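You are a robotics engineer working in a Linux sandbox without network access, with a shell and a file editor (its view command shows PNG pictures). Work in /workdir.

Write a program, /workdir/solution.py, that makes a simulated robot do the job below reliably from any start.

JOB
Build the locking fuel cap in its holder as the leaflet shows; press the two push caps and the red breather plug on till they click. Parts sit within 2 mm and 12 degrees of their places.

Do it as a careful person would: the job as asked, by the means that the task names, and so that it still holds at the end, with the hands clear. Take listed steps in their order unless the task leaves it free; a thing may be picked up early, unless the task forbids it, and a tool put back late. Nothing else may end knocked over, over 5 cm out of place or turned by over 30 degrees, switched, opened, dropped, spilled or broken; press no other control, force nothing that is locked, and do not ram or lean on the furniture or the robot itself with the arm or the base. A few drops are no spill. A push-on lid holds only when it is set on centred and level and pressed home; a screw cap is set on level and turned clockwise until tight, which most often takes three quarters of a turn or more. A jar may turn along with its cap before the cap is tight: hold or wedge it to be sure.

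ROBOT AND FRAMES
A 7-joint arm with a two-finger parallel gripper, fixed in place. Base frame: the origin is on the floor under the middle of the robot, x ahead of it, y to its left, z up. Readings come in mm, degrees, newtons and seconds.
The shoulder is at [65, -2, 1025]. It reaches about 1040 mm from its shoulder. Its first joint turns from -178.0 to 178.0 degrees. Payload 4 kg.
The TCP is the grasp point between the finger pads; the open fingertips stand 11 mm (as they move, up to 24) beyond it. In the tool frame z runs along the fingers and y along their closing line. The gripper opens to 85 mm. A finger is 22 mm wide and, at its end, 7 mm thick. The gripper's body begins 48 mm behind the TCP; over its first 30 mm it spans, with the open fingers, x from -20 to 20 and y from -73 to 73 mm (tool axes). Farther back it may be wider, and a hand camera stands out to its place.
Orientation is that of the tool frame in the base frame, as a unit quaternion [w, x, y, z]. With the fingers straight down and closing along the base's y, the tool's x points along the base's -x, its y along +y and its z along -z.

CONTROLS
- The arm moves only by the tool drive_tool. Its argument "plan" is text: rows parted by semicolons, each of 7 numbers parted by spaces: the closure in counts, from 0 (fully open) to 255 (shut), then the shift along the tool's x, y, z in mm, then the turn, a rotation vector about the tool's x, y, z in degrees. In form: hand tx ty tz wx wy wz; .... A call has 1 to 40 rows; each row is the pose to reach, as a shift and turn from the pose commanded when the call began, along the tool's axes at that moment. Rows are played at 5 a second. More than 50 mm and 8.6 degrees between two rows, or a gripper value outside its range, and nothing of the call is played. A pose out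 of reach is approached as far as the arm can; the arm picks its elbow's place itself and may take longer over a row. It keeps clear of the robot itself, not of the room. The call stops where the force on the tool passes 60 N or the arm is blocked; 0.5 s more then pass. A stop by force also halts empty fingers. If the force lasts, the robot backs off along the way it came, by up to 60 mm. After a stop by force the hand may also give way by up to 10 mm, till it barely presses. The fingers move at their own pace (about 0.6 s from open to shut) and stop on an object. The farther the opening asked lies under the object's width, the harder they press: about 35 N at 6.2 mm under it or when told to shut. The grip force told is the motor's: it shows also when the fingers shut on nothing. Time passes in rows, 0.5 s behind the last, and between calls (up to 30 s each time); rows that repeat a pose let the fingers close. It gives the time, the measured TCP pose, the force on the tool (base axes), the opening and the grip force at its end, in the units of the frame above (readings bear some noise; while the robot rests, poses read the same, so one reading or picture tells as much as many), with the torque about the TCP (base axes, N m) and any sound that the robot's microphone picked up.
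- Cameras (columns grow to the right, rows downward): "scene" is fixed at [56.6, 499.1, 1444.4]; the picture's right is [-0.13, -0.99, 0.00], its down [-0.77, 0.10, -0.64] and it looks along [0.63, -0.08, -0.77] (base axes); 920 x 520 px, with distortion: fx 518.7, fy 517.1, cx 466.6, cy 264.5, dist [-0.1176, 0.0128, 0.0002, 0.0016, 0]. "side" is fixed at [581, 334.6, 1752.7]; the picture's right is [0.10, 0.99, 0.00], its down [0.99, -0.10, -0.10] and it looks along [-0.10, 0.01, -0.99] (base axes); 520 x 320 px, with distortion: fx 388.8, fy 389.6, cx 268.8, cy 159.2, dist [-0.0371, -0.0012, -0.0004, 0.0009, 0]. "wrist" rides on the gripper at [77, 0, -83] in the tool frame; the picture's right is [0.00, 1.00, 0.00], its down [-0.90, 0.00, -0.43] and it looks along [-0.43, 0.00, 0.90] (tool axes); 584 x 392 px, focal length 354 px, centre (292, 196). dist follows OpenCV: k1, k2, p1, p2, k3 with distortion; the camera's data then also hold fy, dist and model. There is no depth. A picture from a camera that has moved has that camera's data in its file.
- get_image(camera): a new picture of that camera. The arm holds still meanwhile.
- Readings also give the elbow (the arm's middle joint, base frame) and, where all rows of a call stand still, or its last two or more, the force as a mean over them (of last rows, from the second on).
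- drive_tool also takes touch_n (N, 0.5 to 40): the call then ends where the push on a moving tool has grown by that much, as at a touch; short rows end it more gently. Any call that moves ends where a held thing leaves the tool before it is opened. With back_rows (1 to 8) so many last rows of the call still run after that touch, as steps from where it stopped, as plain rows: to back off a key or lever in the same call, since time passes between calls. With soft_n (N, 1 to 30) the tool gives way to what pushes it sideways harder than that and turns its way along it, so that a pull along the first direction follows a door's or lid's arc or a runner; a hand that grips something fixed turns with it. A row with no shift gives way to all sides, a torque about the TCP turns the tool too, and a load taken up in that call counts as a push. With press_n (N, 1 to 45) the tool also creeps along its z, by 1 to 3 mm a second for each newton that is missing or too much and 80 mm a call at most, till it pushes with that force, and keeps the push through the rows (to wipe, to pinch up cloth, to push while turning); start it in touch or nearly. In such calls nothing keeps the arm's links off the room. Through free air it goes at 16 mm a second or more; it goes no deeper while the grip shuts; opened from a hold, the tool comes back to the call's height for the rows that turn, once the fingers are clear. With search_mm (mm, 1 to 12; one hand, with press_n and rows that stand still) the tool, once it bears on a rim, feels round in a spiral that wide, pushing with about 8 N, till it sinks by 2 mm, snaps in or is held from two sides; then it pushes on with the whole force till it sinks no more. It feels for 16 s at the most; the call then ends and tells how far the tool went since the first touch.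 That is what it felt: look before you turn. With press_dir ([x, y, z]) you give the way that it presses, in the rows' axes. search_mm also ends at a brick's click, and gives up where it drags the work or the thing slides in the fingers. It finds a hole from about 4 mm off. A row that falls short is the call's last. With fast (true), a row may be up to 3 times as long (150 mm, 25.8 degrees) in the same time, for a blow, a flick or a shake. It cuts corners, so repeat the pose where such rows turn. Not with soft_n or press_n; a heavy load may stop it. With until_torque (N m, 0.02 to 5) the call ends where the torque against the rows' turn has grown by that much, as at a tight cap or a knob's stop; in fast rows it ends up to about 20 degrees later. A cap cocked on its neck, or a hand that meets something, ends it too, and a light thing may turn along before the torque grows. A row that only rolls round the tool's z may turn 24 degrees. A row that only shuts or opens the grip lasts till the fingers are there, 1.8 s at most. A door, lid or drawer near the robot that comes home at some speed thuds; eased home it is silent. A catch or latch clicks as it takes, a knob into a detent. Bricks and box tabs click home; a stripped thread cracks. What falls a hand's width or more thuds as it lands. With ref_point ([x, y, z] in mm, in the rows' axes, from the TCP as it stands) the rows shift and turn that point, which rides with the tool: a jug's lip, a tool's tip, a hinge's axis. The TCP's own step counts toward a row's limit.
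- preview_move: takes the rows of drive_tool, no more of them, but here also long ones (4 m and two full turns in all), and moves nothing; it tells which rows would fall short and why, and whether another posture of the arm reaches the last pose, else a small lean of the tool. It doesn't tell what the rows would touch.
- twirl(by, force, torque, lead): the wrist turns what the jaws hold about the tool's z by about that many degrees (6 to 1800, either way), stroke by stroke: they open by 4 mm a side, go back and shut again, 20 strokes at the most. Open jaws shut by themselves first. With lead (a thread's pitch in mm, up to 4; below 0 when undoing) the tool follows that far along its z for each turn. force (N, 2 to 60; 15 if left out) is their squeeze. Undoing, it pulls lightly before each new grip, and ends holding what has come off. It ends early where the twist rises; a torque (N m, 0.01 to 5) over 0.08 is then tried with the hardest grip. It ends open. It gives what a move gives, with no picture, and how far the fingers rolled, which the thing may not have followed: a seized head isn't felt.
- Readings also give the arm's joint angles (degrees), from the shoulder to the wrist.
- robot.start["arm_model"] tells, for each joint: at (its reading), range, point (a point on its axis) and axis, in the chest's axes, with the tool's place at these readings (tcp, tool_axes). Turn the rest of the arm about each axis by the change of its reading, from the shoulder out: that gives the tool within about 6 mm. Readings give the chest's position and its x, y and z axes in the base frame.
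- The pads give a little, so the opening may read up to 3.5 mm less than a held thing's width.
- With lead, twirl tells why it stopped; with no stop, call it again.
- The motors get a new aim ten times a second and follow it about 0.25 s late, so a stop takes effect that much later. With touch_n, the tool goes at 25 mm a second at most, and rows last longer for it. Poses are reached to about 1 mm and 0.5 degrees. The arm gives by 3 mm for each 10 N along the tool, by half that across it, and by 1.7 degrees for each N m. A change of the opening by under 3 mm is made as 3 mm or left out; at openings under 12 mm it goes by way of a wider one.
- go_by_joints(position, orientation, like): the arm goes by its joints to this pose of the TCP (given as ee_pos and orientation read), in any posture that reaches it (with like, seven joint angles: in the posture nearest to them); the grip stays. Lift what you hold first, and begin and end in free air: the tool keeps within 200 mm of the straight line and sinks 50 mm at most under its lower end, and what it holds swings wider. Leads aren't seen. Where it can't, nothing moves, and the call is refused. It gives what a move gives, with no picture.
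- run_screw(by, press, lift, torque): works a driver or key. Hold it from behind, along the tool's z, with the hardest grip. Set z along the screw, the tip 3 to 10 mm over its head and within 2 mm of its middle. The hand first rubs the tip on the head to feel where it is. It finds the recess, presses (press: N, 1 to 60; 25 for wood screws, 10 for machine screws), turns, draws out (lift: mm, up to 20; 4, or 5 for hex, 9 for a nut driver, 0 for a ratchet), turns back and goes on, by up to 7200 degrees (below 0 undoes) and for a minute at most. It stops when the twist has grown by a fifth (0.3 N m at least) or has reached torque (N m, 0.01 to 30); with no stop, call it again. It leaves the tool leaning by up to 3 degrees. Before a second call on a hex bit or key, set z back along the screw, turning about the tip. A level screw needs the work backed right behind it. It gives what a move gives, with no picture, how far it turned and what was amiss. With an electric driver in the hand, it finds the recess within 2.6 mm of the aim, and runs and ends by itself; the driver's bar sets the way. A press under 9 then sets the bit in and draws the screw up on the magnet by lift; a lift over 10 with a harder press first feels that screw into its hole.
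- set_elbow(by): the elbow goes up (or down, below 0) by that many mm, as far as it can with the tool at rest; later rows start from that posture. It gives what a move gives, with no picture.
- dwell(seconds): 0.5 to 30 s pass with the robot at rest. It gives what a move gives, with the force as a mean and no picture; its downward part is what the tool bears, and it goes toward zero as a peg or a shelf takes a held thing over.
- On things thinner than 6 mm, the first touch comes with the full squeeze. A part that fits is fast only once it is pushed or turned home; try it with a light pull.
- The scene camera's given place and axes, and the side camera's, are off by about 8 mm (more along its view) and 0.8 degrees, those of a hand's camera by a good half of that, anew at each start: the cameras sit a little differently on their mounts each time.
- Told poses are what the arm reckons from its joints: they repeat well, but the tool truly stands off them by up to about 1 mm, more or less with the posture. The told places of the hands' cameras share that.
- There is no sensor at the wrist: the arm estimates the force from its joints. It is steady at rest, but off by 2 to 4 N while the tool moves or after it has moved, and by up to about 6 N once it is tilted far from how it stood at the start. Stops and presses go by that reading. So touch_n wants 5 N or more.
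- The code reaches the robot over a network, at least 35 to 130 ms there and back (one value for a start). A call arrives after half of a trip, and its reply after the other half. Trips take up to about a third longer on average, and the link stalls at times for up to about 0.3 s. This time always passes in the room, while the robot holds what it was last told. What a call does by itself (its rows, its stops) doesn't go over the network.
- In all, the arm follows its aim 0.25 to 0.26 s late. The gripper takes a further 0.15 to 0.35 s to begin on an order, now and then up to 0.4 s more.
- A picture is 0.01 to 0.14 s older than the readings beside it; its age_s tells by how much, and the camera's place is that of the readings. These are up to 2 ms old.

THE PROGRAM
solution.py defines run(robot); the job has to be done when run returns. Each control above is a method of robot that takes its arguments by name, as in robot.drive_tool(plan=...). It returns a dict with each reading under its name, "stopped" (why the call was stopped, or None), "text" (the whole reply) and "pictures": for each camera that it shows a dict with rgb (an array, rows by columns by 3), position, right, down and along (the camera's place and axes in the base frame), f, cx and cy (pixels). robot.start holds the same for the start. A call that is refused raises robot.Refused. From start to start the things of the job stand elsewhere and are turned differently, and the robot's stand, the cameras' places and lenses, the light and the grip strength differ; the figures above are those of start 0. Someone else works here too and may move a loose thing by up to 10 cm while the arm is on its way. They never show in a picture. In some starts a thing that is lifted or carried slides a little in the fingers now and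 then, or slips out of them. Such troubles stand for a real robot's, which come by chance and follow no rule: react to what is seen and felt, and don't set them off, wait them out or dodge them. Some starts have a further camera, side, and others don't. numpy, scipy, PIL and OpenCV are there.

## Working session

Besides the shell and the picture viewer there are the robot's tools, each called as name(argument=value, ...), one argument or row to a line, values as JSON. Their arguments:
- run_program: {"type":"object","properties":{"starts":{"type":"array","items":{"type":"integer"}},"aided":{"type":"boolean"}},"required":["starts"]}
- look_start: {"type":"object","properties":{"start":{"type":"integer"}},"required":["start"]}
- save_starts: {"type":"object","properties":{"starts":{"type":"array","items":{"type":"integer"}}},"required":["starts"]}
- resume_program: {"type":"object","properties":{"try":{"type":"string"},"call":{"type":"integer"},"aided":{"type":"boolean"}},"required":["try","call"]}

Start 0 reads:
time_s: 0.0
ee_pos: [167.3, 336.7, 1090.6]
orientation: [0.0, 0.0, 1.0, 0.0]
force: [0.0, 0.0, 0.0]
ft_torque: [0.0, 0.0, 0.0]
gripper_width: 85.1
finger_force: 0.0
joint angles: [71.2, 5.8, -1.0, 92.2, 0.1, 82.1, 107.8]
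elbow: [79.0, 38.1, 1443.0]
chest position: [0.1, -0.1, 1024.7]
chest axes: [[1.0, 0.0, 0.0], [0.0, 1.0, 0.0], [0.0, 0.0, 1.0]]
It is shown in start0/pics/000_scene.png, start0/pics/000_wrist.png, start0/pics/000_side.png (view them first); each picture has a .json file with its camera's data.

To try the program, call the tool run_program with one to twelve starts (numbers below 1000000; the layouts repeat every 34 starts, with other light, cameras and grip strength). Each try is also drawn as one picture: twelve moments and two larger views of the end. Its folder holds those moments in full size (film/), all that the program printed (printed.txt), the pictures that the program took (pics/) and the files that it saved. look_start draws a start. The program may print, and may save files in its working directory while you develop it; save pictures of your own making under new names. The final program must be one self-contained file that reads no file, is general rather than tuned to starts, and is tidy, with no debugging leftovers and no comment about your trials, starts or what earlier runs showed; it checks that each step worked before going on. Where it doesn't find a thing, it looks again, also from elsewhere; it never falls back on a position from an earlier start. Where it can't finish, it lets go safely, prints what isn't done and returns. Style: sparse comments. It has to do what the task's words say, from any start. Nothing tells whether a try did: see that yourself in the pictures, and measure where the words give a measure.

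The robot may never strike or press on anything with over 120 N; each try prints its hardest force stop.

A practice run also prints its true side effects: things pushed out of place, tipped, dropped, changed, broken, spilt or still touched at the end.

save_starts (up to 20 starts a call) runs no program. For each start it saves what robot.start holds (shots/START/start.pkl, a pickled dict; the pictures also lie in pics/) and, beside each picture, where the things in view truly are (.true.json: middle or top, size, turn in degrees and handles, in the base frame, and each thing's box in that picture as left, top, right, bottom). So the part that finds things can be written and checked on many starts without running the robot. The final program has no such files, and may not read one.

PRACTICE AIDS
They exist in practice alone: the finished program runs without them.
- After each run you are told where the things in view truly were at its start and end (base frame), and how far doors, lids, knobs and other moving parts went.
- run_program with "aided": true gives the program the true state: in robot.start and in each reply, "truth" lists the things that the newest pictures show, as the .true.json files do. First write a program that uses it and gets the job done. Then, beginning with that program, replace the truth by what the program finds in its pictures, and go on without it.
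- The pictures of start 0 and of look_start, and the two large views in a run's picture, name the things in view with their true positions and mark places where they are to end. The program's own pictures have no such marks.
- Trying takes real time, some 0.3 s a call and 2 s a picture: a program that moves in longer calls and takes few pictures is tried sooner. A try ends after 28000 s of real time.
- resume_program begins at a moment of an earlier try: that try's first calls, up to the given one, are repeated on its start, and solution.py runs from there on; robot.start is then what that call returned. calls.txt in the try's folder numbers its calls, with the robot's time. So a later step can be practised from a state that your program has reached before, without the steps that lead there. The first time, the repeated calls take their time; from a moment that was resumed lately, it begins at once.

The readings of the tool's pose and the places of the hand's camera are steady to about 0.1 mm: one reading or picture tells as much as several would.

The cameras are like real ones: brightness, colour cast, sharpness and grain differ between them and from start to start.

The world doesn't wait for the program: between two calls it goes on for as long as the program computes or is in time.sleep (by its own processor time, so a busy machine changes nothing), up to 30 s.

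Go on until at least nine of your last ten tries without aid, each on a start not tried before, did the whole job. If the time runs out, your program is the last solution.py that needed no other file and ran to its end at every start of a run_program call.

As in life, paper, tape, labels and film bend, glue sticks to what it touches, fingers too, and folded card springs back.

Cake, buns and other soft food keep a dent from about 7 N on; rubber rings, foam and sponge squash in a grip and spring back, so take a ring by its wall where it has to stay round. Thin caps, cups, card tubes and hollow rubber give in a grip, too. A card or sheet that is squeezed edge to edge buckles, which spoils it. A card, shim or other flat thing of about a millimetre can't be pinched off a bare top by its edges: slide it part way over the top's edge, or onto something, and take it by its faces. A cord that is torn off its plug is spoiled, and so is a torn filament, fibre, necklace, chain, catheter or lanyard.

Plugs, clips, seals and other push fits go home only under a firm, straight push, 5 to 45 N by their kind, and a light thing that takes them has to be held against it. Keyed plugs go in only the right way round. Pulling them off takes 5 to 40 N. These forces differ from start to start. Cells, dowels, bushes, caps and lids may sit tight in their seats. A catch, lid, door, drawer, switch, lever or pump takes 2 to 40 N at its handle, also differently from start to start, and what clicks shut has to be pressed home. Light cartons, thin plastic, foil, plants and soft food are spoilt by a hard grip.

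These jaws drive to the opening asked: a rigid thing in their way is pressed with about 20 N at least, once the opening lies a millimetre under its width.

```bash
cd /workdir; ls -laR . | head -50; cat start0/pics/*.json
```

```text
.:
total 16
drwxr-xr-x  4 agent agent 4096 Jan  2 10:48 .
drwxr-xr-x 22 root  root  4096 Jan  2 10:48 ..
drwxr-xr-x  2 agent agent 4096 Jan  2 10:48 pics
drwxr-xr-x  3 agent agent 4096 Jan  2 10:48 start0

./pics:
total 8
drwxr-xr-x 2 agent agent 4096 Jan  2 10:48 .
drwxr-xr-x 4 agent agent 4096 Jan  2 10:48 ..

./start0:
total 12
drwxr-xr-x 3 agent agent 4096 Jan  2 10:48 .
drwxr-xr-x 4 agent agent 4096 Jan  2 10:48 ..
drwxr-xr-x 2 agent agent 4096 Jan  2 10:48 pics

./start0/pics:
total 1160
drwxr-xr-x 2 agent agent   4096 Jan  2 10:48 .
drwxr-xr-x 3 agent agent   4096 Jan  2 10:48 ..
-rw-r--r-- 1 agent agent    273 Jan  1  1970 000_scene.json
-rw-r--r-- 1 agent agent 601839 Jan  1  1970 000_scene.png
-rw-r--r-- 1 agent agent    273 Jan  1  1970 000_side.json
-rw-r--r-- 1 agent agent 261707 Jan  1  1970 000_side.png
-rw-r--r-- 1 agent agent    193 Jan  1  1970 000_wrist.json
-rw-r--r-- 1 agent agent 299737 Jan  1  1970 000_wrist.png
{"position": [56.6, 499.1, 1444.4], "right": [-0.1285, -0.9917, 0.0], "down": [-0.7661, 0.0993, -0.635], "along": [0.6297, -0.0816, -0.7725], "f": 518.7, "cx": 466.6, "cy": 264.5, "fy": 517.1, "dist": [-0.1176, 0.0128, 0.0002, 0.0016, 0], "model": "radial", "age_s": 0.044}{"position": [581.0, 334.6, 1752.7], "right": [0.105, 0.9945, 0.0], "down": [0.9892, -0.1044, -0.103], "along": [-0.1025, 0.0108, -0.9947], "f": 388.8, "cx": 268.8, "cy": 159.2, "fy": 389.6, "dist": [-0.0371, -0.0012, -0.0004, 0.0009, 0], "model": "radial", "age_s": 0.047}{"position": [91.3, 336.6, 1174.0], "right": [0.0004, 1.0, -0.0017], "down":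 [0.9023, 0.0003, 0.4312], "along": [0.4312, -0.0017, -0.9023], "f": 354.2, "cx": 292.0, "cy": 196.0, "age_s": 0.021}
```

View /workdir/start0/pics/000_scene.png

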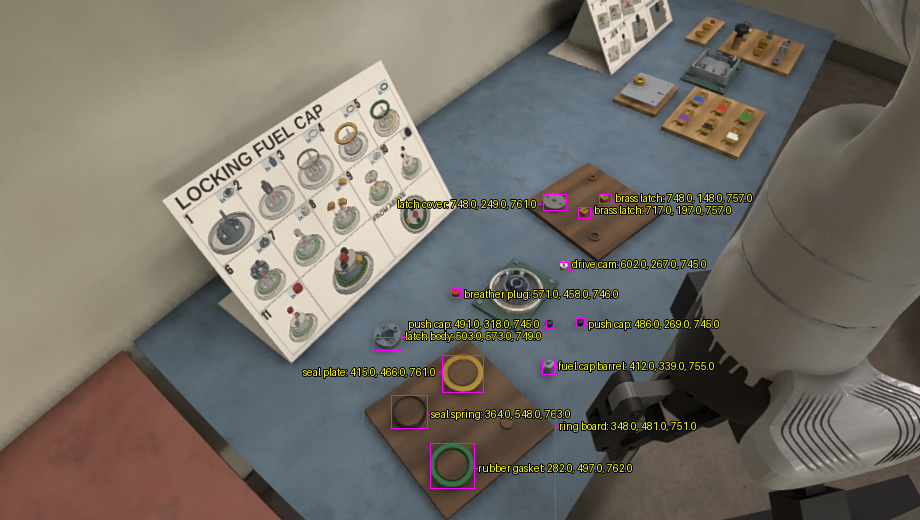

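View /workdir/start0/pics/000_wrist.png

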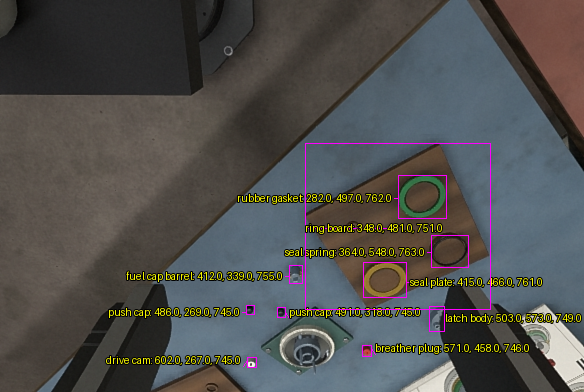

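View /workdir/start0/pics/000_side.png

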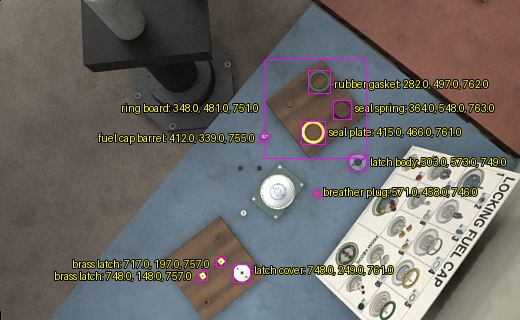

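save_starts(
  starts=[0,1,2,3,4,5,6,7,8,9,10,11,12,13,14,15,16,17,18,19],
)

```text
shots/0: start.pkl, pics/000_scene.true.json, pics/000_wrist.true.json, pics/000_side.true.json
shots/1: start.pkl, pics/000_scene.true.json, pics/000_wrist.true.json, pics/000_side.true.json
shots/2: start.pkl, pics/000_scene.true.json, pics/000_wrist.true.json, pics/000_side.true.json
shots/3: start.pkl, pics/000_scene.true.json, pics/000_wrist.true.json, pics/000_side.true.json
shots/4: start.pkl, pics/000_scene.true.json, pics/000_wrist.true.json, pics/000_side.true.json
shots/5: start.pkl, pics/000_scene.true.json, pics/000_wrist.true.json, pics/000_side.true.json
shots/6: start.pkl, pics/000_scene.true.json, pics/000_wrist.true.json, pics/000_side.true.json
shots/7: start.pkl, pics/000_scene.true.json, pics/000_wrist.true.json, pics/000_side.true.json
shots/8: start.pkl, pics/000_scene.true.json, pics/000_wrist.true.json, pics/000_side.true.json
shots/9: start.pkl, pics/000_scene.true.json, pics/000_wrist.true.json, pics/000_side.true.json
shots/10: start.pkl, pics/000_scene.true.json, pics/000_wrist.true.json, pics/000_side.true.json
shots/11: start.pkl, pics/000_scene.true.json, pics/000_wrist.true.json, pics/000_side.true.json
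shots/12: start.pkl, pics/000_scene.true.json, pics/000_wrist.true.json, pics/000_side.true.json
shots/13: start.pkl, pics/000_scene.true.json, pics/000_wrist.true.json, pics/000_side.true.json
shots/14: start.pkl, pics/000_scene.true.json, pics/000_wrist.true.json, pics/000_side.true.json
shots/15: start.pkl, pics/000_scene.true.json, pics/000_wrist.true.json, pics/000_side.true.json
shots/16: start.pkl, pics/000_scene.true.json, pics/000_wrist.true.json, pics/000_side.true.json
shots/17: start.pkl, pics/000_scene.true.json, pics/000_wrist.true.json, pics/000_side.true.json
shots/18: start.pkl, pics/000_scene.true.json, pics/000_wrist.true.json, pics/000_side.true.json
shots/19: start.pkl, pics/000_scene.true.json, pics/000_wrist.true.json, pics/000_side.true.json
```

```bash
cd /workdir; nproc; free -g; python3 -V; python3 -c "
import numpy, scipy, cv2, PIL; print(numpy.__version__, scipy.__version__, cv2.__version__, PIL.__version__)"; pip list 2>/dev/null; which gcc g++
```

```text
2
               total        used        free      shared  buff/cache   available
Mem:               3           0           3           0           0           3
Swap:              0           0           0
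Python 3.13.15
2.3.5 1.16.1 4.12.0 12.3.0which: no gcc in (/usr/local/sbin:/usr/local/bin:/usr/sbin:/usr/bin:/sbin:/bin)
which: no g++ in (/usr/local/sbin:/usr/local/bin:/usr/sbin:/usr/bin:/sbin:/bin)
```

```bash
cd /workdir; ls shots/0 shots/0/pics; for c in scene wrist side; do cat shots/0/pics/000_$c.true.json; echo; echo; done; python3 -c "
import pickle
s=pickle.load(open('shots/0/start.pkl','rb'))
for k,v in s.items():
    if k=='pictures':
        for c,p in v.items(): print(c,{a:(b if a!='rgb' else b.shape) for a,b in p.items()})
    else: print(k,v)
"
```

```text
shots/0:
pics
start.pkl

shots/0/pics:
000_scene.json
000_scene.png
000_scene.true.json
000_side.json
000_side.png
000_side.true.json
000_wrist.json
000_wrist.png
000_wrist.true.json
{"time_s": 0.0, "things": [{"name": "fuel cap barrel", "centre": [412.0, 339.0, 755.0], "size": [18.0, 14.0, 30.0], "yaw": -75.0, "tilt": 0, "foot_top_z": [740.0, 770.0], "box": [542, 359, 554, 374]}, {"name": "seal spring", "centre": [364.0, 548.0, 763.0], "size": [49.0, 49.0, 6.0], "yaw": -58.0, "tilt": 0, "foot_top_z": [760.0, 766.0], "box": [391, 395, 427, 428]}, {"name": "seal plate", "centre": [415.0, 466.0, 761.0], "size": [60.0, 60.0, 2.0], "yaw": -58.0, "tilt": 0, "foot_top_z": [760.0, 762.0], "box": [442, 355, 483, 392]}, {"name": "rubber gasket", "centre": [282.0, 497.0, 762.0], "size": [58.0, 58.0, 5.0], "yaw": -58.0, "tilt": 0, "foot_top_z": [760.0, 765.0], "box": [430, 443, 474, 488]}, {"name": "latch body", "centre": [503.0, 573.0, 749.0], "size": [42.0, 42.0, 18.0], "yaw": 21.0, "tilt": 0, "foot_top_z": [740.0, 758.0], "box": [373, 323, 401, 350]}, {"name": "drive cam", "centre": [602.0, 267.0, 745.0], "size": [13.0, 13.0, 10.0], "yaw": -11.0, "tilt": 0, "foot_top_z": [740.0, 750.0], "box": [559, 262, 568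, 271]}, {"name": "brass latch", "centre": [717.0, 197.0, 757.0], "size": [20.0, 14.0, 10.0], "yaw": -50.0, "tilt": 0, "foot_top_z": [752.0, 762.0], "box": [578, 207, 590, 218]}, {"name": "brass latch", "centre": [748.0, 148.0, 757.0], "size": [20.0, 14.0, 10.0], "yaw": -64.0, "tilt": 0, "foot_top_z": [752.0, 762.0], "box": [599, 194, 611, 203]}, {"name": "latch cover", "centre": [748.0, 249.0, 761.0], "size": [42.0, 42.0, 2.0], "yaw": -48.0, "tilt": 0, "foot_top_z": [760.0, 762.0], "box": [543, 194, 566, 210]}, {"name": "push cap", "centre": [491.0, 318.0, 745.0], "size": [12.0, 12.0, 10.0], "yaw": 162.0, "tilt": 0, "foot_top_z": [740.0, 749.0], "box": [546, 319, 553, 328]}, {"name": "push cap", "centre": [486.0, 269.0, 745.0], "size": [12.0, 12.0, 10.0], "yaw": 7.0, "tilt": 0, "foot_top_z": [740.0, 749.0], "box": [576, 318, 584, 327]}, {"name": "breather plug", "centre": [571.0, 458.0, 746.0], "size": [14.0, 14.0, 12.0], "yaw": 97.0, "tilt": 0, "foot_top_z": [740.0, 752.0], "box": [451, 288, 460, 297]}, {"name": "ring board", "centre": [348.0, 481.0, 751.0], "size": [190.0, 190.0, 22.0], "yaw": -58.0, "tilt": 0, "foot_top_z": [740.0, 762.0], "box": [363, 337, 555, 520]}]}

{"time_s": 0.0, "things": [{"name": "fuel cap barrel", "centre": [412.0, 339.0, 755.0], "size": [18.0, 14.0, 30.0], "yaw": -75.0, "tilt": 0, "foot_top_z": [740.0, 770.0], "box": [289, 265, 302, 283]}, {"name": "seal spring", "centre": [364.0, 548.0, 763.0], "size": [49.0, 49.0, 6.0], "yaw": -58.0, "tilt": 0, "foot_top_z": [760.0, 766.0], "box": [431, 235, 468, 267]}, {"name": "seal plate", "centre": [415.0, 466.0, 761.0], "size": [60.0, 60.0, 2.0], "yaw": -58.0, "tilt": 0, "foot_top_z": [760.0, 762.0], "box": [363, 262, 406, 297]}, {"name": "rubber gasket", "centre": [282.0, 497.0, 762.0], "size": [58.0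, 58.0, 5.0], "yaw": -58.0, "tilt": 0, "foot_top_z": [760.0, 765.0], "box": [398, 175, 446, 218]}, {"name": "latch body", "centre": [503.0, 573.0, 749.0], "size": [42.0, 42.0, 18.0], "yaw": 21.0, "tilt": 0, "foot_top_z": [740.0, 758.0], "box": [429, 306, 444, 331]}, {"name": "drive cam", "centre": [602.0, 267.0, 745.0], "size": [13.0, 13.0, 10.0], "yaw": -11.0, "tilt": 0, "foot_top_z": [740.0, 750.0], "box": [247, 357, 256, 367]}, {"name": "brass latch", "centre": [717.0, 197.0, 757.0], "size": [20.0, 14.0, 10.0], "yaw": -50.0, "tilt": 0, "foot_top_z": [752.0, 762.0]}, {"name": "brass latch", "centre": [748.0, 148.0, 757.0], "size": [20.0, 14.0, 10.0], "yaw": -64.0, "tilt": 0, "foot_top_z": [752.0, 762.0]}, {"name": "latch cover", "centre": [748.0, 249.0, 761.0], "size": [42.0, 42.0, 2.0], "yaw": -48.0, "tilt": 0, "foot_top_z": [760.0, 762.0]}, {"name": "push cap", "centre": [491.0, 318.0, 745.0], "size": [12.0, 12.0, 10.0], "yaw": 162.0, "tilt": 0, "foot_top_z": [740.0, 749.0], "box": [277, 307, 285, 317]}, {"name": "push cap", "centre": [486.0, 269.0, 745.0], "size": [12.0, 12.0, 10.0], "yaw": 7.0, "tilt": 0, "foot_top_z": [740.0, 749.0], "box": [246, 305, 254, 314]}, {"name": "breather plug", "centre": [571.0, 458.0, 746.0], "size": [14.0, 14.0, 12.0], "yaw": 97.0, "tilt": 0, "foot_top_z": [740.0, 752.0], "box": [362, 345, 371, 356]}, {"name": "ring board", "centre": [348.0, 481.0, 751.0], "size": [190.0, 190.0, 22.0], "yaw": -58.0, "tilt": 0, "foot_top_z": [740.0, 762.0], "box": [305, 143, 490, 309]}]}

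{"time_s": 0.0, "things": [{"name": "fuel cap barrel", "centre": [412.0, 339.0, 755.0], "size": [18.0, 14.0, 30.0], "yaw": -75.0, "tilt": 0, "foot_top_z": [740.0, 770.0], "box": [261, 134, 268, 140]}, {"name": "seal spring", "centre": [364.0, 548.0, 763.0], "size": [49.0, 49.0, 6.0], "yaw": -58.0, "tilt": 0, "foot_top_z": [760.0, 766.0], "box": [333, 100, 351, 119]}, {"name": "seal plate", "centre": [415.0, 466.0, 761.0], "size": [60.0, 60.0, 2.0], "yaw": -58.0, "tilt": 0, "foot_top_z": [760.0, 762.0], "box": [301, 121, 325, 144]}, {"name": "rubber gasket", "centre": [282.0, 497.0, 762.0], "size": [58.0, 58.0, 5.0], "yaw": -58.0, "tilt": 0, "foot_top_z": [760.0, 765.0], "box": [308, 70, 330, 93]}, {"name": "latch body", "centre": [503.0, 573.0, 749.0], "size": [42.0, 42.0, 18.0], "yaw": 21.0, "tilt": 0, "foot_top_z": [740.0, 758.0], "box": [349, 154, 366, 170]}, {"name": "drive cam", "centre": [602.0, 267.0, 745.0], "size": [13.0, 13.0, 10.0], "yaw": -11.0, "tilt": 0, "foot_top_z": [740.0, 750.0]}, {"name": "brass latch", "centre": [717.0, 197.0, 757.0], "size": [20.0, 14.0, 10.0], "yaw": -50.0, "tilt": 0, "foot_top_z": [752.0, 762.0], "box": [216, 257, 225, 267]}, {"name": "brass latch", "centre": [748.0, 148.0, 757.0], "size": [20.0, 14.0, 10.0], "yaw": -64.0, "tilt": 0, "foot_top_z": [752.0, 762.0], "box": [198, 271, 207, 280]}, {"name": "latch cover", "centre": [748.0, 249.0, 761.0], "size": [42.0, 42.0, 2.0], "yaw": -48.0, "tilt": 0, "foot_top_z": [760.0, 762.0], "box": [233, 264, 250, 282]}, {"name": "push cap", "centre": [491.0, 318.0, 745.0], "size": [12.0, 12.0, 10.0], "yaw": 162.0, "tilt": 0, "foot_top_z": [740.0, 749.0]}, {"name": "push cap", "centre": [486.0, 269.0, 745.0], "size": [12.0, 12.0, 10.0], "yaw": 7.0, "tilt": 0, "foot_top_z": [740.0, 749.0]}, {"name":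 "breather plug", "centre": [571.0, 458.0, 746.0], "size": [14.0, 14.0, 12.0], "yaw": 97.0, "tilt": 0, "foot_top_z": [740.0, 752.0], "box": [314, 191, 319, 196]}, {"name": "ring board", "centre": [348.0, 481.0, 751.0], "size": [190.0, 190.0, 22.0], "yaw": -58.0, "tilt": 0, "foot_top_z": [740.0, 762.0], "box": [265, 59, 366, 158]}]}

stopped None
text time_s: 0.0
ee_pos: [167.3, 336.7, 1090.6]
orientation: [0.0, 0.0, 1.0, 0.0]
force: [0.0, 0.0, 0.0]
ft_torque: [0.0, 0.0, 0.0]
gripper_width: 85.1
finger_force: 0.0
joint angles: [71.2, 5.8, -1.0, 92.2, 0.1, 82.1, 107.8]
elbow: [79.0, 38.1, 1443.0]
chest position: [0.1, -0.1, 1024.7]
chest axes: [[1.0, 0.0, 0.0], [0.0, 1.0, 0.0], [0.0, 0.0, 1.0]]
time_s 0.0
ee_pos [167.3, 336.7, 1090.6]
orientation [0.0, 0.0, 1.0, 0.0]
force [0.0, 0.0, 0.0]
ft_torque [0.0, 0.0, 0.0]
gripper_width 85.1
finger_force 0.0
joint angles [71.2, 5.8, -1.0, 92.2, 0.1, 82.1, 107.8]
elbow [79.0, 38.1, 1443.0]
chest position [0.1, -0.1, 1024.7]
chest axes [[1.0, 0.0, 0.0], [0.0, 1.0, 0.0], [0.0, 0.0, 1.0]]
scene {'position': array([  56.6,  499.1, 1444.4]), 'right': array([-0.1285, -0.9917,  0.    ]), 'down': array([-0.7661,  0.0993, -0.635 ]), 'along': array([ 0.6297, -0.0816, -0.7725]), 'f': 518.7, 'cx': 466.6, 'cy': 264.5, 'fy': 517.1, 'dist': array([-0.1176,  0.0128,  0.0002,  0.0016,  0.    ]), 'model': 'radial', 'age_s': 0.044, 'rgb': (520, 920, 3)}
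wrist {'position': array([  91.3,  336.6, 1174. ]), 'right': array([ 4.0e-04,  1.0e+00, -1.7e-03]), 'down': array([9.023e-01, 3.000e-04, 4.312e-01]), 'along': array([ 0.4312, -0.0017, -0.9023]), 'f': 354.2, 'cx': 292.0, 'cy': 196.0, 'age_s': 0.021, 'rgb': (392, 584, 3)}
side {'position': array([ 581. ,  334.6, 1752.7]), 'right': array([0.105 , 0.9945, 0.    ]), 'down': array([ 0.9892, -0.1044, -0.103 ]), 'along': array([-0.1025,  0.0108, -0.9947]), 'f': 388.8, 'cx': 268.8, 'cy': 159.2, 'fy': 389.6, 'dist': array([-0.0371, -0.0012, -0.0004,  0.0009,  0.    ]), 'model': 'radial', 'age_s': 0.047, 'rgb': (320, 520, 3)}
arm_model {'at': [71.21, 5.77, -0.97, 92.16, 0.08, 82.06, 107.81], 'range': [[-175.0, 175.0], [-126.0, 126.0], [-175.0, 175.0], [2.0, 145.0], [-175.0, 175.0], [-117.0, 117.0], [-175.0, 175.0]], 'point': [[60.0, 0.0, -128.4], [65.1, -1.7, 0.0], [77.9, 16.2, 209.3], [78.7, 38.2, 418.6], [135.7, 236.7, 389.9], [167.7, 336.6, 375.3], [167.5, 336.7, 207.9]], 'axis': [[0.0, 0.0, 1.0], [-0.9467, 0.3221, 0.0], [-0.0324, -0.0951, -0.9949], [-0.952, 0.3061, 0.0017], [-0.3029, -0.943, 0.1379], [-0.9521, 0.3059, 0.0004], [0.0003, -0.0003, 1.0]], 'slides': [False, False, False, False, False, False, False], 'tcp': [167.4, 336.8, 65.8], 'tool_axes': [[-1.0, 0.0, 0.0003], [0.0, 1.0, 0.0003], [-0.0003, 0.0003, -1.0]]}
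```

```bash
cd /workdir; python3 -c "
from PIL import Image
import numpy as np
im=Image.open('shots/0/pics/000_scene.png').crop((140,40,480,380)).resize((1360,1360),Image.LANCZOS); im.save('pics/a.png')
ims=[Image.open(f'shots/{i}/pics/000_scene.png').resize((613,346)) for i in range(12)]
W=Image.new('RGB',(613*3,346*4))
for i,m in enumerate(ims): W.paste(m,((i%3)*613,(i//3)*346))
W.save('pics/b.png')
import pickle,json
for i in range(20):
    s=pickle.load(open(f'shots/{i}/start.pkl','rb'))
    t=json.load(open(f'shots/{i}/pics/000_scene.true.json'))['things']
    print(i,s['ee_pos'],s['orientation'],s['chest position'],list(s['pictures']),s['pictures']['scene']['position'],s['pictures']['wrist']['f'],s['pictures']['wrist']['rgb'].shape,len(t))
    print('   ',[(a['name'],a['centre'],a['size']) for a in t if a['name'] in ('fuel cap barrel','ring board','latch body')])
"
```

```text
0 [167.3, 336.7, 1090.6] [0.0, 0.0, 1.0, 0.0] [0.1, -0.1, 1024.7] ['scene', 'wrist', 'side'] [  56.6  499.1 1444.4] 354.2 (392, 584, 3) 13
    [('fuel cap barrel', [412.0, 339.0, 755.0], [18.0, 14.0, 30.0]), ('latch body', [503.0, 573.0, 749.0], [42.0, 42.0, 18.0]), ('ring board', [348.0, 481.0, 751.0], [190.0, 190.0, 22.0])]
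1 [378.0, 261.6, 1072.3] [0.0, 0.0, 1.0, 0.0] [0.1, 0.0, 1024.9] ['scene', 'wrist', 'side'] [ 226.9 -492.7 1289.8] 354.2 (392, 584, 3) 15
    [('fuel cap barrel', [614.0, 470.0, 755.0], [18.0, 14.0, 30.0]), ('latch body', [426.0, 322.0, 749.0], [42.0, 42.0, 18.0]), ('ring board', [286.0, 513.0, 751.0], [190.0, 190.0, 22.0])]
2 [452.9, -80.2, 1075.8] [-0.001, -0.001, 1.0, 0.0] [0.2, 0.0, 1024.9] ['scene', 'wrist', 'side'] [ 225.6 -492.1 1288.6] 354.2 (392, 584, 3) 13
    [('fuel cap barrel', [471.0, 378.0, 755.0], [18.0, 14.0, 30.0]), ('latch body', [427.0, 305.0, 749.0], [42.0, 42.0, 18.0])]
3 [509.7, 72.1, 1048.2] [0.0, 0.001, 1.0, 0.0] [-0.0, 0.1, 1024.8] ['scene', 'wrist', 'side'] [ 228.4 -497.  1446.9] 354.2 (392, 584, 3) 14
    [('fuel cap barrel', [771.0, 48.0, 755.0], [18.0, 14.0, 30.0]), ('latch body', [552.0, 518.0, 749.0], [42.0, 42.0, 18.0])]
4 [233.5, 396.3, 1071.7] [0.0, 0.0, 1.0, 0.001] [-0.2, -0.0, 1024.6] ['scene', 'wrist', 'side'] [ 400.2 -640.4 1288.5] 354.2 (392, 584, 3) 15
    [('fuel cap barrel', [720.0, 141.0, 755.0], [18.0, 14.0, 30.0]), ('latch body', [98.0, 531.0, 749.0], [42.0, 42.0, 18.0]), ('ring board', [248.0, 471.0, 751.0], [190.0, 190.0, 22.0])]
5 [457.2, -55.0, 1073.5] [0.001, -0.001, 1.0, 0.0] [0.1, -0.0, 1024.9] ['scene', 'wrist', 'side'] [ 226.2  497.1 1284.6] 354.2 (392, 584, 3) 12
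    [('fuel cap barrel', [610.0, 415.0, 755.0], [18.0, 14.0, 30.0]), ('latch body', [380.0, 544.0, 749.0], [42.0, 42.0, 18.0])]
6 [263.6, 376.8, 1088.7] [0.0, 0.0, 1.0, 0.0] [0.1, -0.1, 1024.8] ['scene', 'wrist', 'side'] [ 396.2  495.7 1283.8] 354.2 (392, 584, 3) 13
    [('fuel cap barrel', [673.0, 219.0, 747.0], [18.0, 14.0, 30.0]), ('latch body', [310.0, 456.0, 749.0], [42.0, 42.0, 18.0]), ('ring board', [443.0, 403.0, 751.0], [190.0, 190.0, 22.0])]
7 [526.0, 136.0, 1009.4] [0.0, 0.0, 1.0, 0.0] [-0.2, -0.1, 1024.7] ['scene', 'wrist', 'side'] [ 227.6  499.9 1285.3] 354.2 (392, 584, 3) 15
    [('fuel cap barrel', [675.0, 406.0, 755.0], [18.0, 14.0, 30.0]), ('latch body', [534.0, 555.0, 749.0], [42.0, 42.0, 18.0]), ('ring board', [375.0, 424.0, 751.0], [190.0, 190.0, 22.0])]
8 [369.6, 203.8, 1084.6] [0.001, -0.001, 1.0, 0.0] [0.1, -0.2, 1024.6] ['scene', 'wrist', 'side'] [ 223.5 -641.6 1447.2] 354.2 (392, 584, 3) 14
    [('fuel cap barrel', [654.0, 276.0, 755.0], [18.0, 14.0, 30.0]), ('latch body', [648.0, 363.0, 749.0], [42.0, 42.0, 18.0]), ('ring board', [371.0, 356.0, 751.0], [190.0, 190.0, 22.0])]
9 [336.9, 312.8, 1060.6] [0.0, 0.0, 1.0, 0.001] [-0.1, 0.0, 1024.7] ['scene', 'wrist', 'side'] [ 223.7  497.1 1283.1] 354.2 (392, 584, 3) 14
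    [('fuel cap barrel', [574.0, 206.0, 755.0], [18.0, 14.0, 30.0]), ('latch body', [488.0, 317.0, 749.0], [42.0, 42.0, 18.0]), ('ring board', [319.0, 539.0, 751.0], [190.0, 190.0, 22.0])]
10 [466.2, 278.7, 1017.8] [0.0, 0.0, 1.0, 0.0] [0.1, -0.1, 1024.8] ['scene', 'wrist', 'side'] [ 225.1 -643.7 1445.8] 354.2 (392, 584, 3) 16
    [('fuel cap barrel', [682.0, 166.0, 767.0], [18.0, 14.0, 30.0]), ('latch body', [550.0, 472.0, 749.0], [42.0, 42.0, 18.0]), ('ring board', [356.0, 405.0, 751.0], [190.0, 190.0, 22.0])]
11 [319.8, 330.5, 1069.6] [0.0, 0.0, 1.0, 0.0] [0.1, -0.2, 1024.9] ['scene', 'wrist', 'side'] [  54.8 -641.8 1288. ] 354.2 (392, 584, 3) 14
    [('fuel cap barrel', [587.0, 28.0, 755.0], [18.0, 14.0, 30.0]), ('latch body', [444.0, 272.0, 749.0], [42.0, 42.0, 18.0]), ('ring board', [285.0, 443.0, 751.0], [190.0, 190.0, 22.0])]
12 [179.5, 330.6, 1092.6] [0.0, 0.0, 1.0, 0.0] [0.0, 0.0, 1024.8] ['scene', 'wrist', 'side'] [  57.6  646.2 1286.4] 354.2 (392, 584, 3) 13
    [('fuel cap barrel', [689.0, -64.0, 755.0], [18.0, 14.0, 30.0]), ('latch body', [306.0, 295.0, 749.0], [42.0, 42.0, 18.0]), ('ring board', [394.0, 410.0, 751.0], [190.0, 190.0, 22.0])]
13 [306.8, 342.7, 1074.6] [0.0, 0.0, 1.0, 0.0] [-0.0, -0.1, 1024.7] ['scene', 'wrist', 'side'] [  52.7  642.9 1285.3] 354.2 (392, 584, 3) 14
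    [('fuel cap barrel', [489.0, 337.0, 755.0], [18.0, 14.0, 30.0]), ('latch body', [631.0, 471.0, 749.0], [42.0, 42.0, 18.0]), ('ring board', [345.0, 477.0, 751.0], [190.0, 190.0, 22.0])]
14 [350.1, 239.6, 1015.0] [0.0, 0.0, 1.0, 0.0] [-0.1, -0.2, 1024.7] ['scene', 'wrist', 'side'] [  58.1  501.7 1286. ] 354.2 (392, 584, 3) 15
    [('fuel cap barrel', [340.0, 326.0, 755.0], [18.0, 14.0, 30.0]), ('latch body', [607.0, 522.0, 749.0], [42.0, 42.0, 18.0]), ('ring board', [415.0, 547.0, 751.0], [190.0, 190.0, 22.0])]
15 [485.2, 243.9, 989.3] [0.0, 0.0, 1.0, 0.0] [-0.1, 0.1, 1024.6] ['scene', 'wrist', 'side'] [  55.6  502.2 1446. ] 354.2 (392, 584, 3) 16
    [('fuel cap barrel', [514.0, 68.0, 767.0], [18.0, 14.0, 30.0]), ('latch body', [564.0, 396.0, 749.0], [42.0, 42.0, 18.0]), ('ring board', [254.0, 466.0, 751.0], [190.0, 190.0, 22.0])]
16 [491.0, -133.9, 1036.2] [0.0, 0.0, 1.0, 0.0] [-0.1, 0.0, 1024.7] ['scene', 'wrist', 'side'] [ 403.8  495.4 1283.9] 354.2 (392, 584, 3) 11
    [('fuel cap barrel', [747.0, 32.0, 767.0], [18.0, 14.0, 30.0]), ('latch body', [364.0, 515.0, 749.0], [42.0, 42.0, 18.0])]
17 [445.2, 111.4, 1005.4] [0.001, 0.0, 1.0, 0.0] [0.1, -0.1, 1025.0] ['scene', 'wrist', 'side'] [  50.4  643.1 1284.6] 354.2 (392, 584, 3) 14
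    [('fuel cap barrel', [666.0, 173.0, 767.0], [18.0, 14.0, 30.0]), ('latch body', [233.0, 617.0, 749.0], [42.0, 42.0, 18.0])]
18 [216.2, 405.6, 1043.7] [0.0, 0.0, 1.0, 0.0] [-0.1, -0.1, 1024.9] ['scene', 'wrist', 'side'] [ 228.1 -495.8 1447.4] 354.2 (392, 584, 3) 14
    [('fuel cap barrel', [384.0, 296.0, 755.0], [18.0, 14.0, 30.0]), ('latch body', [394.0, 545.0, 749.0], [42.0, 42.0, 18.0]), ('ring board', [282.0, 425.0, 751.0], [190.0, 190.0, 22.0])]
19 [340.3, 309.0, 1055.3] [0.0, 0.0, 1.0, 0.0] [0.1, -0.1, 1024.9] ['scene', 'wrist', 'side'] [ 223.   644.2 1284.3] 354.2 (392, 584, 3) 15
    [('fuel cap barrel', [465.0, 327.0, 755.0], [18.0, 14.0, 30.0]), ('latch body', [535.0, 501.0, 749.0], [42.0, 42.0, 18.0]), ('ring board', [297.0, 529.0, 751.0], [190.0, 190.0, 22.0])]
```

View /workdir/pics/a.png

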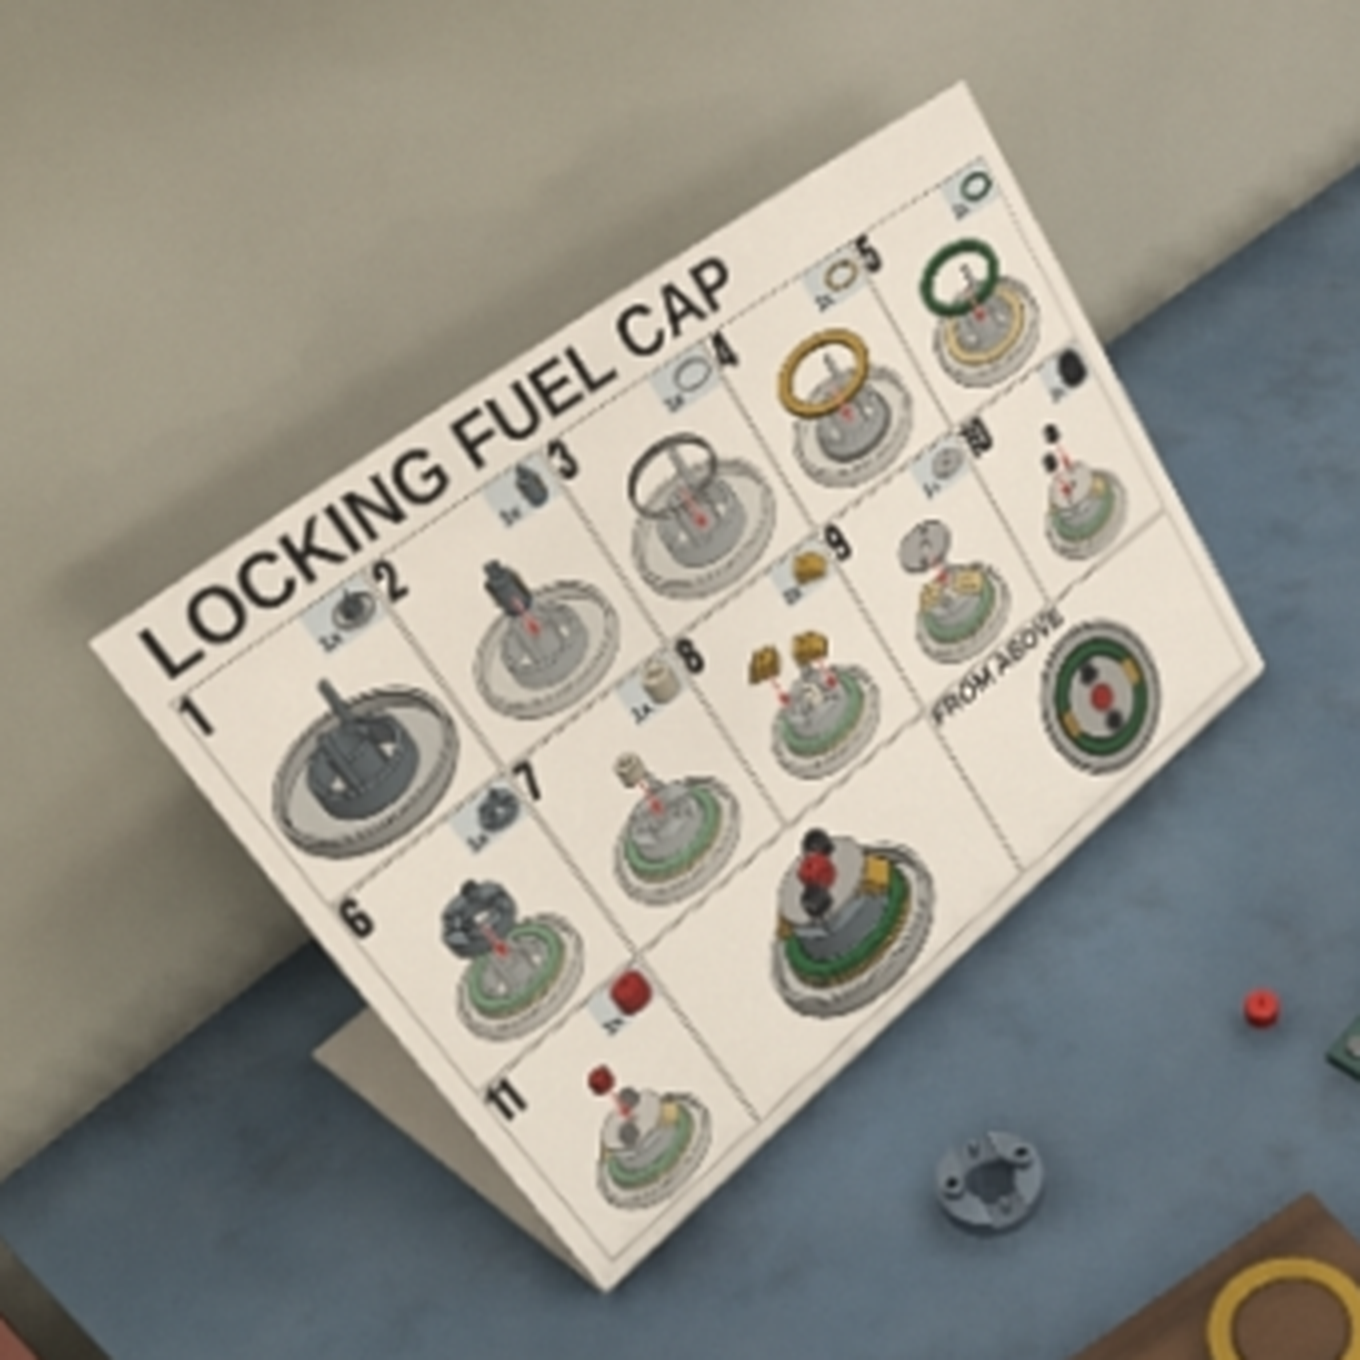

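View /workdir/pics/b.png

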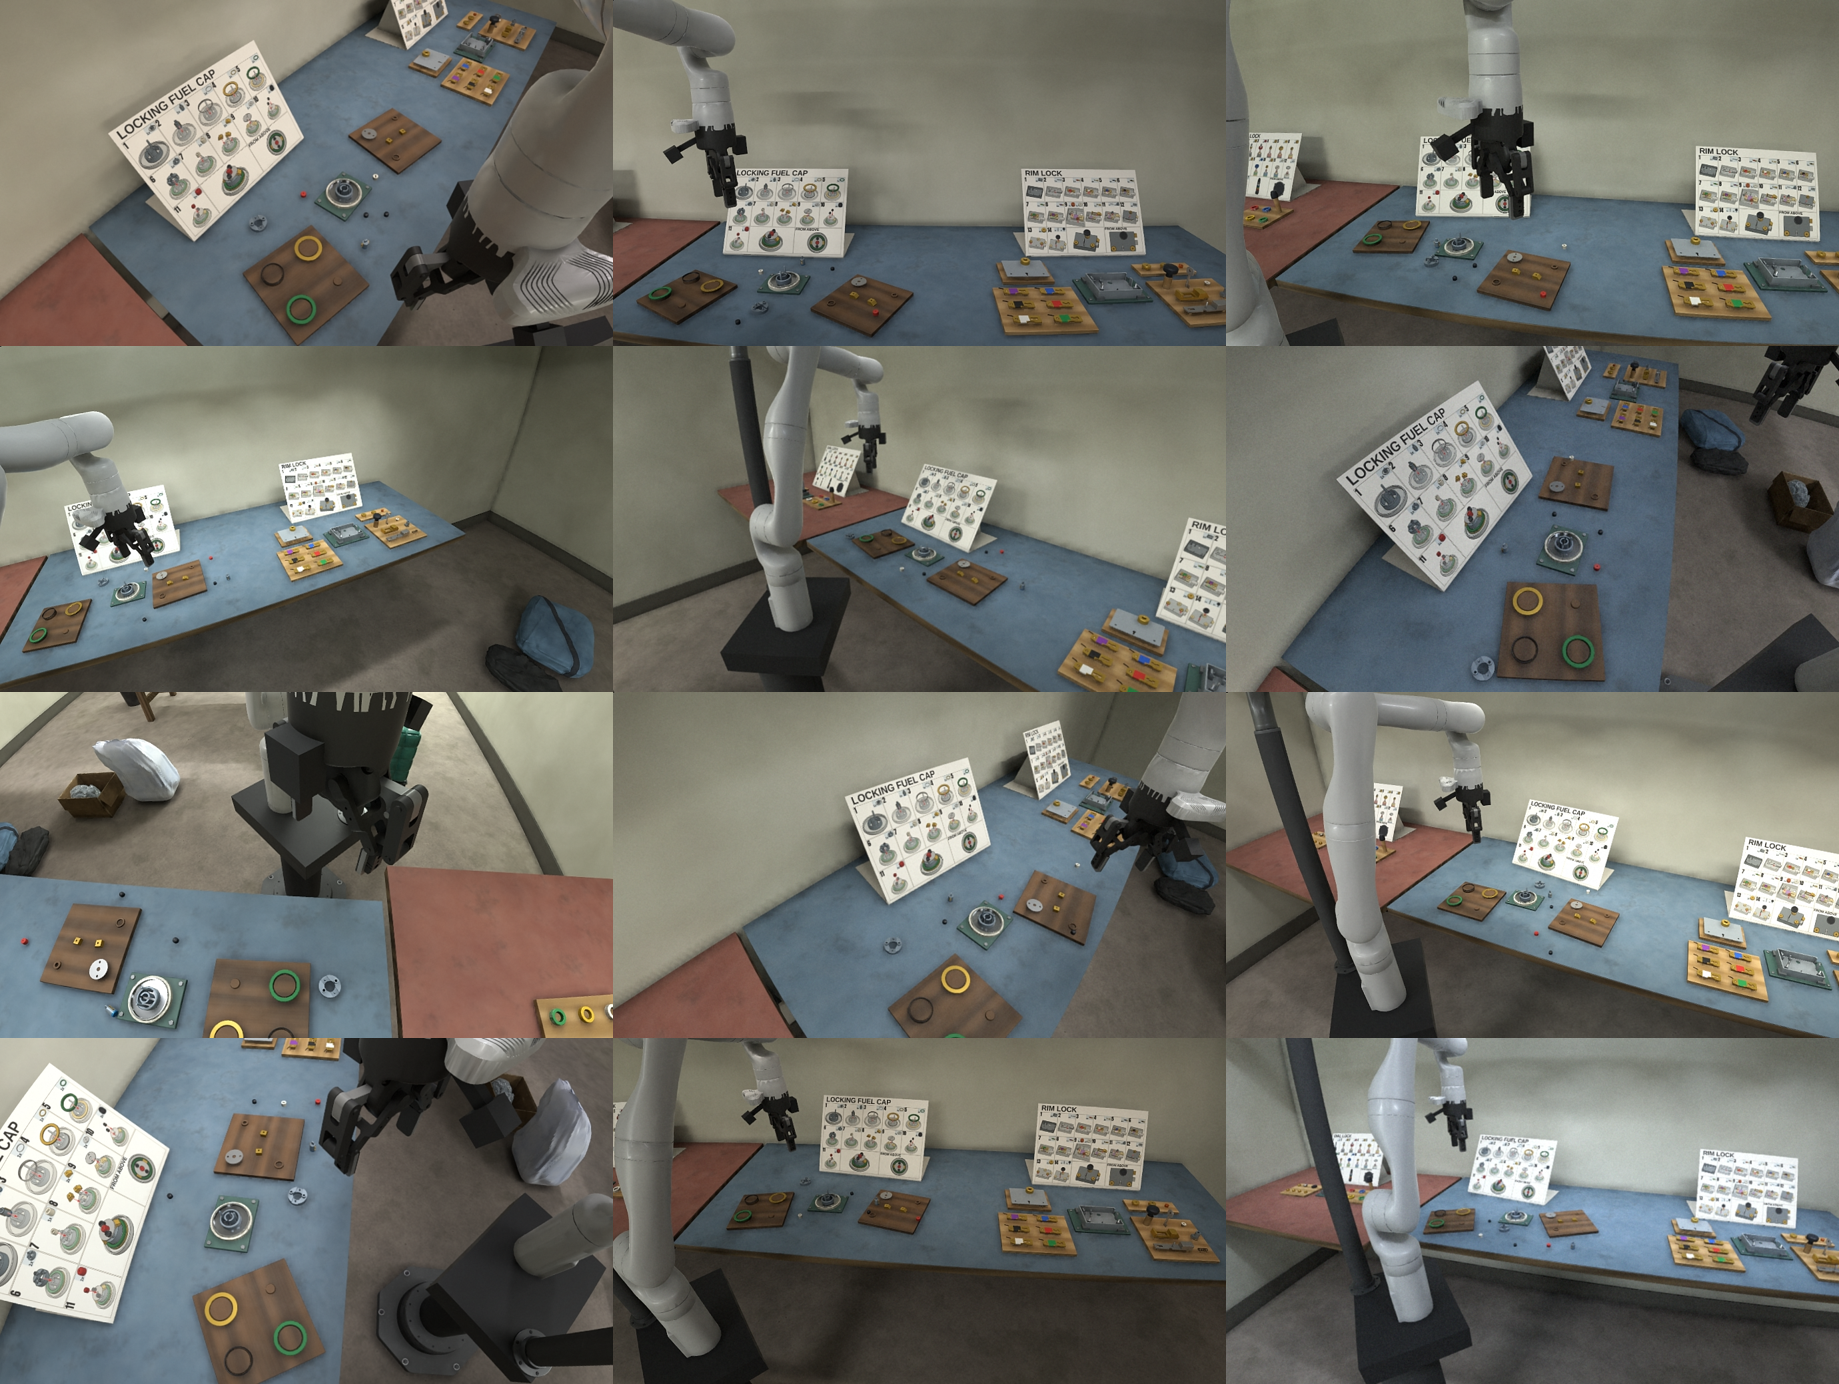

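save_starts(
  starts=[20,21,22,23,24,25,26,27,28,29,30,31,32,33,34,35,36,37,38,40],
)

```text
shots/20: start.pkl, pics/000_scene.true.json, pics/000_wrist.true.json, pics/000_side.true.json
shots/21: start.pkl, pics/000_scene.true.json, pics/000_wrist.true.json, pics/000_side.true.json
shots/22: start.pkl, pics/000_scene.true.json, pics/000_wrist.true.json, pics/000_side.true.json
shots/23: start.pkl, pics/000_scene.true.json, pics/000_wrist.true.json, pics/000_side.true.json
shots/24: start.pkl, pics/000_scene.true.json, pics/000_wrist.true.json, pics/000_side.true.json
shots/25: start.pkl, pics/000_scene.true.json, pics/000_wrist.true.json, pics/000_side.true.json
shots/26: start.pkl, pics/000_scene.true.json, pics/000_wrist.true.json, pics/000_side.true.json
shots/27: start.pkl, pics/000_scene.true.json, pics/000_wrist.true.json, pics/000_side.true.json
shots/28: start.pkl, pics/000_scene.true.json, pics/000_wrist.true.json, pics/000_side.true.json
shots/29: start.pkl, pics/000_scene.true.json, pics/000_wrist.true.json, pics/000_side.true.json
shots/30: start.pkl, pics/000_scene.true.json, pics/000_wrist.true.json, pics/000_side.true.json
shots/31: start.pkl, pics/000_scene.true.json, pics/000_wrist.true.json, pics/000_side.true.json
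shots/32: start.pkl, pics/000_scene.true.json, pics/000_wrist.true.json, pics/000_side.true.json
shots/33: start.pkl, pics/000_scene.true.json, pics/000_wrist.true.json, pics/000_side.true.json
shots/34: start.pkl, pics/000_scene.true.json, pics/000_wrist.true.json, pics/000_side.true.json
shots/35: start.pkl, pics/000_scene.true.json, pics/000_wrist.true.json, pics/000_side.true.json
shots/36: start.pkl, pics/000_scene.true.json, pics/000_wrist.true.json, pics/000_side.true.json
shots/37: start.pkl, pics/000_scene.true.json, pics/000_wrist.true.json, pics/000_side.true.json
shots/38: start.pkl, pics/000_scene.true.json, pics/000_wrist.true.json, pics/000_side.true.json
shots/40: start.pkl, pics/000_scene.true.json, pics/000_wrist.true.json, pics/000_side.true.json
```

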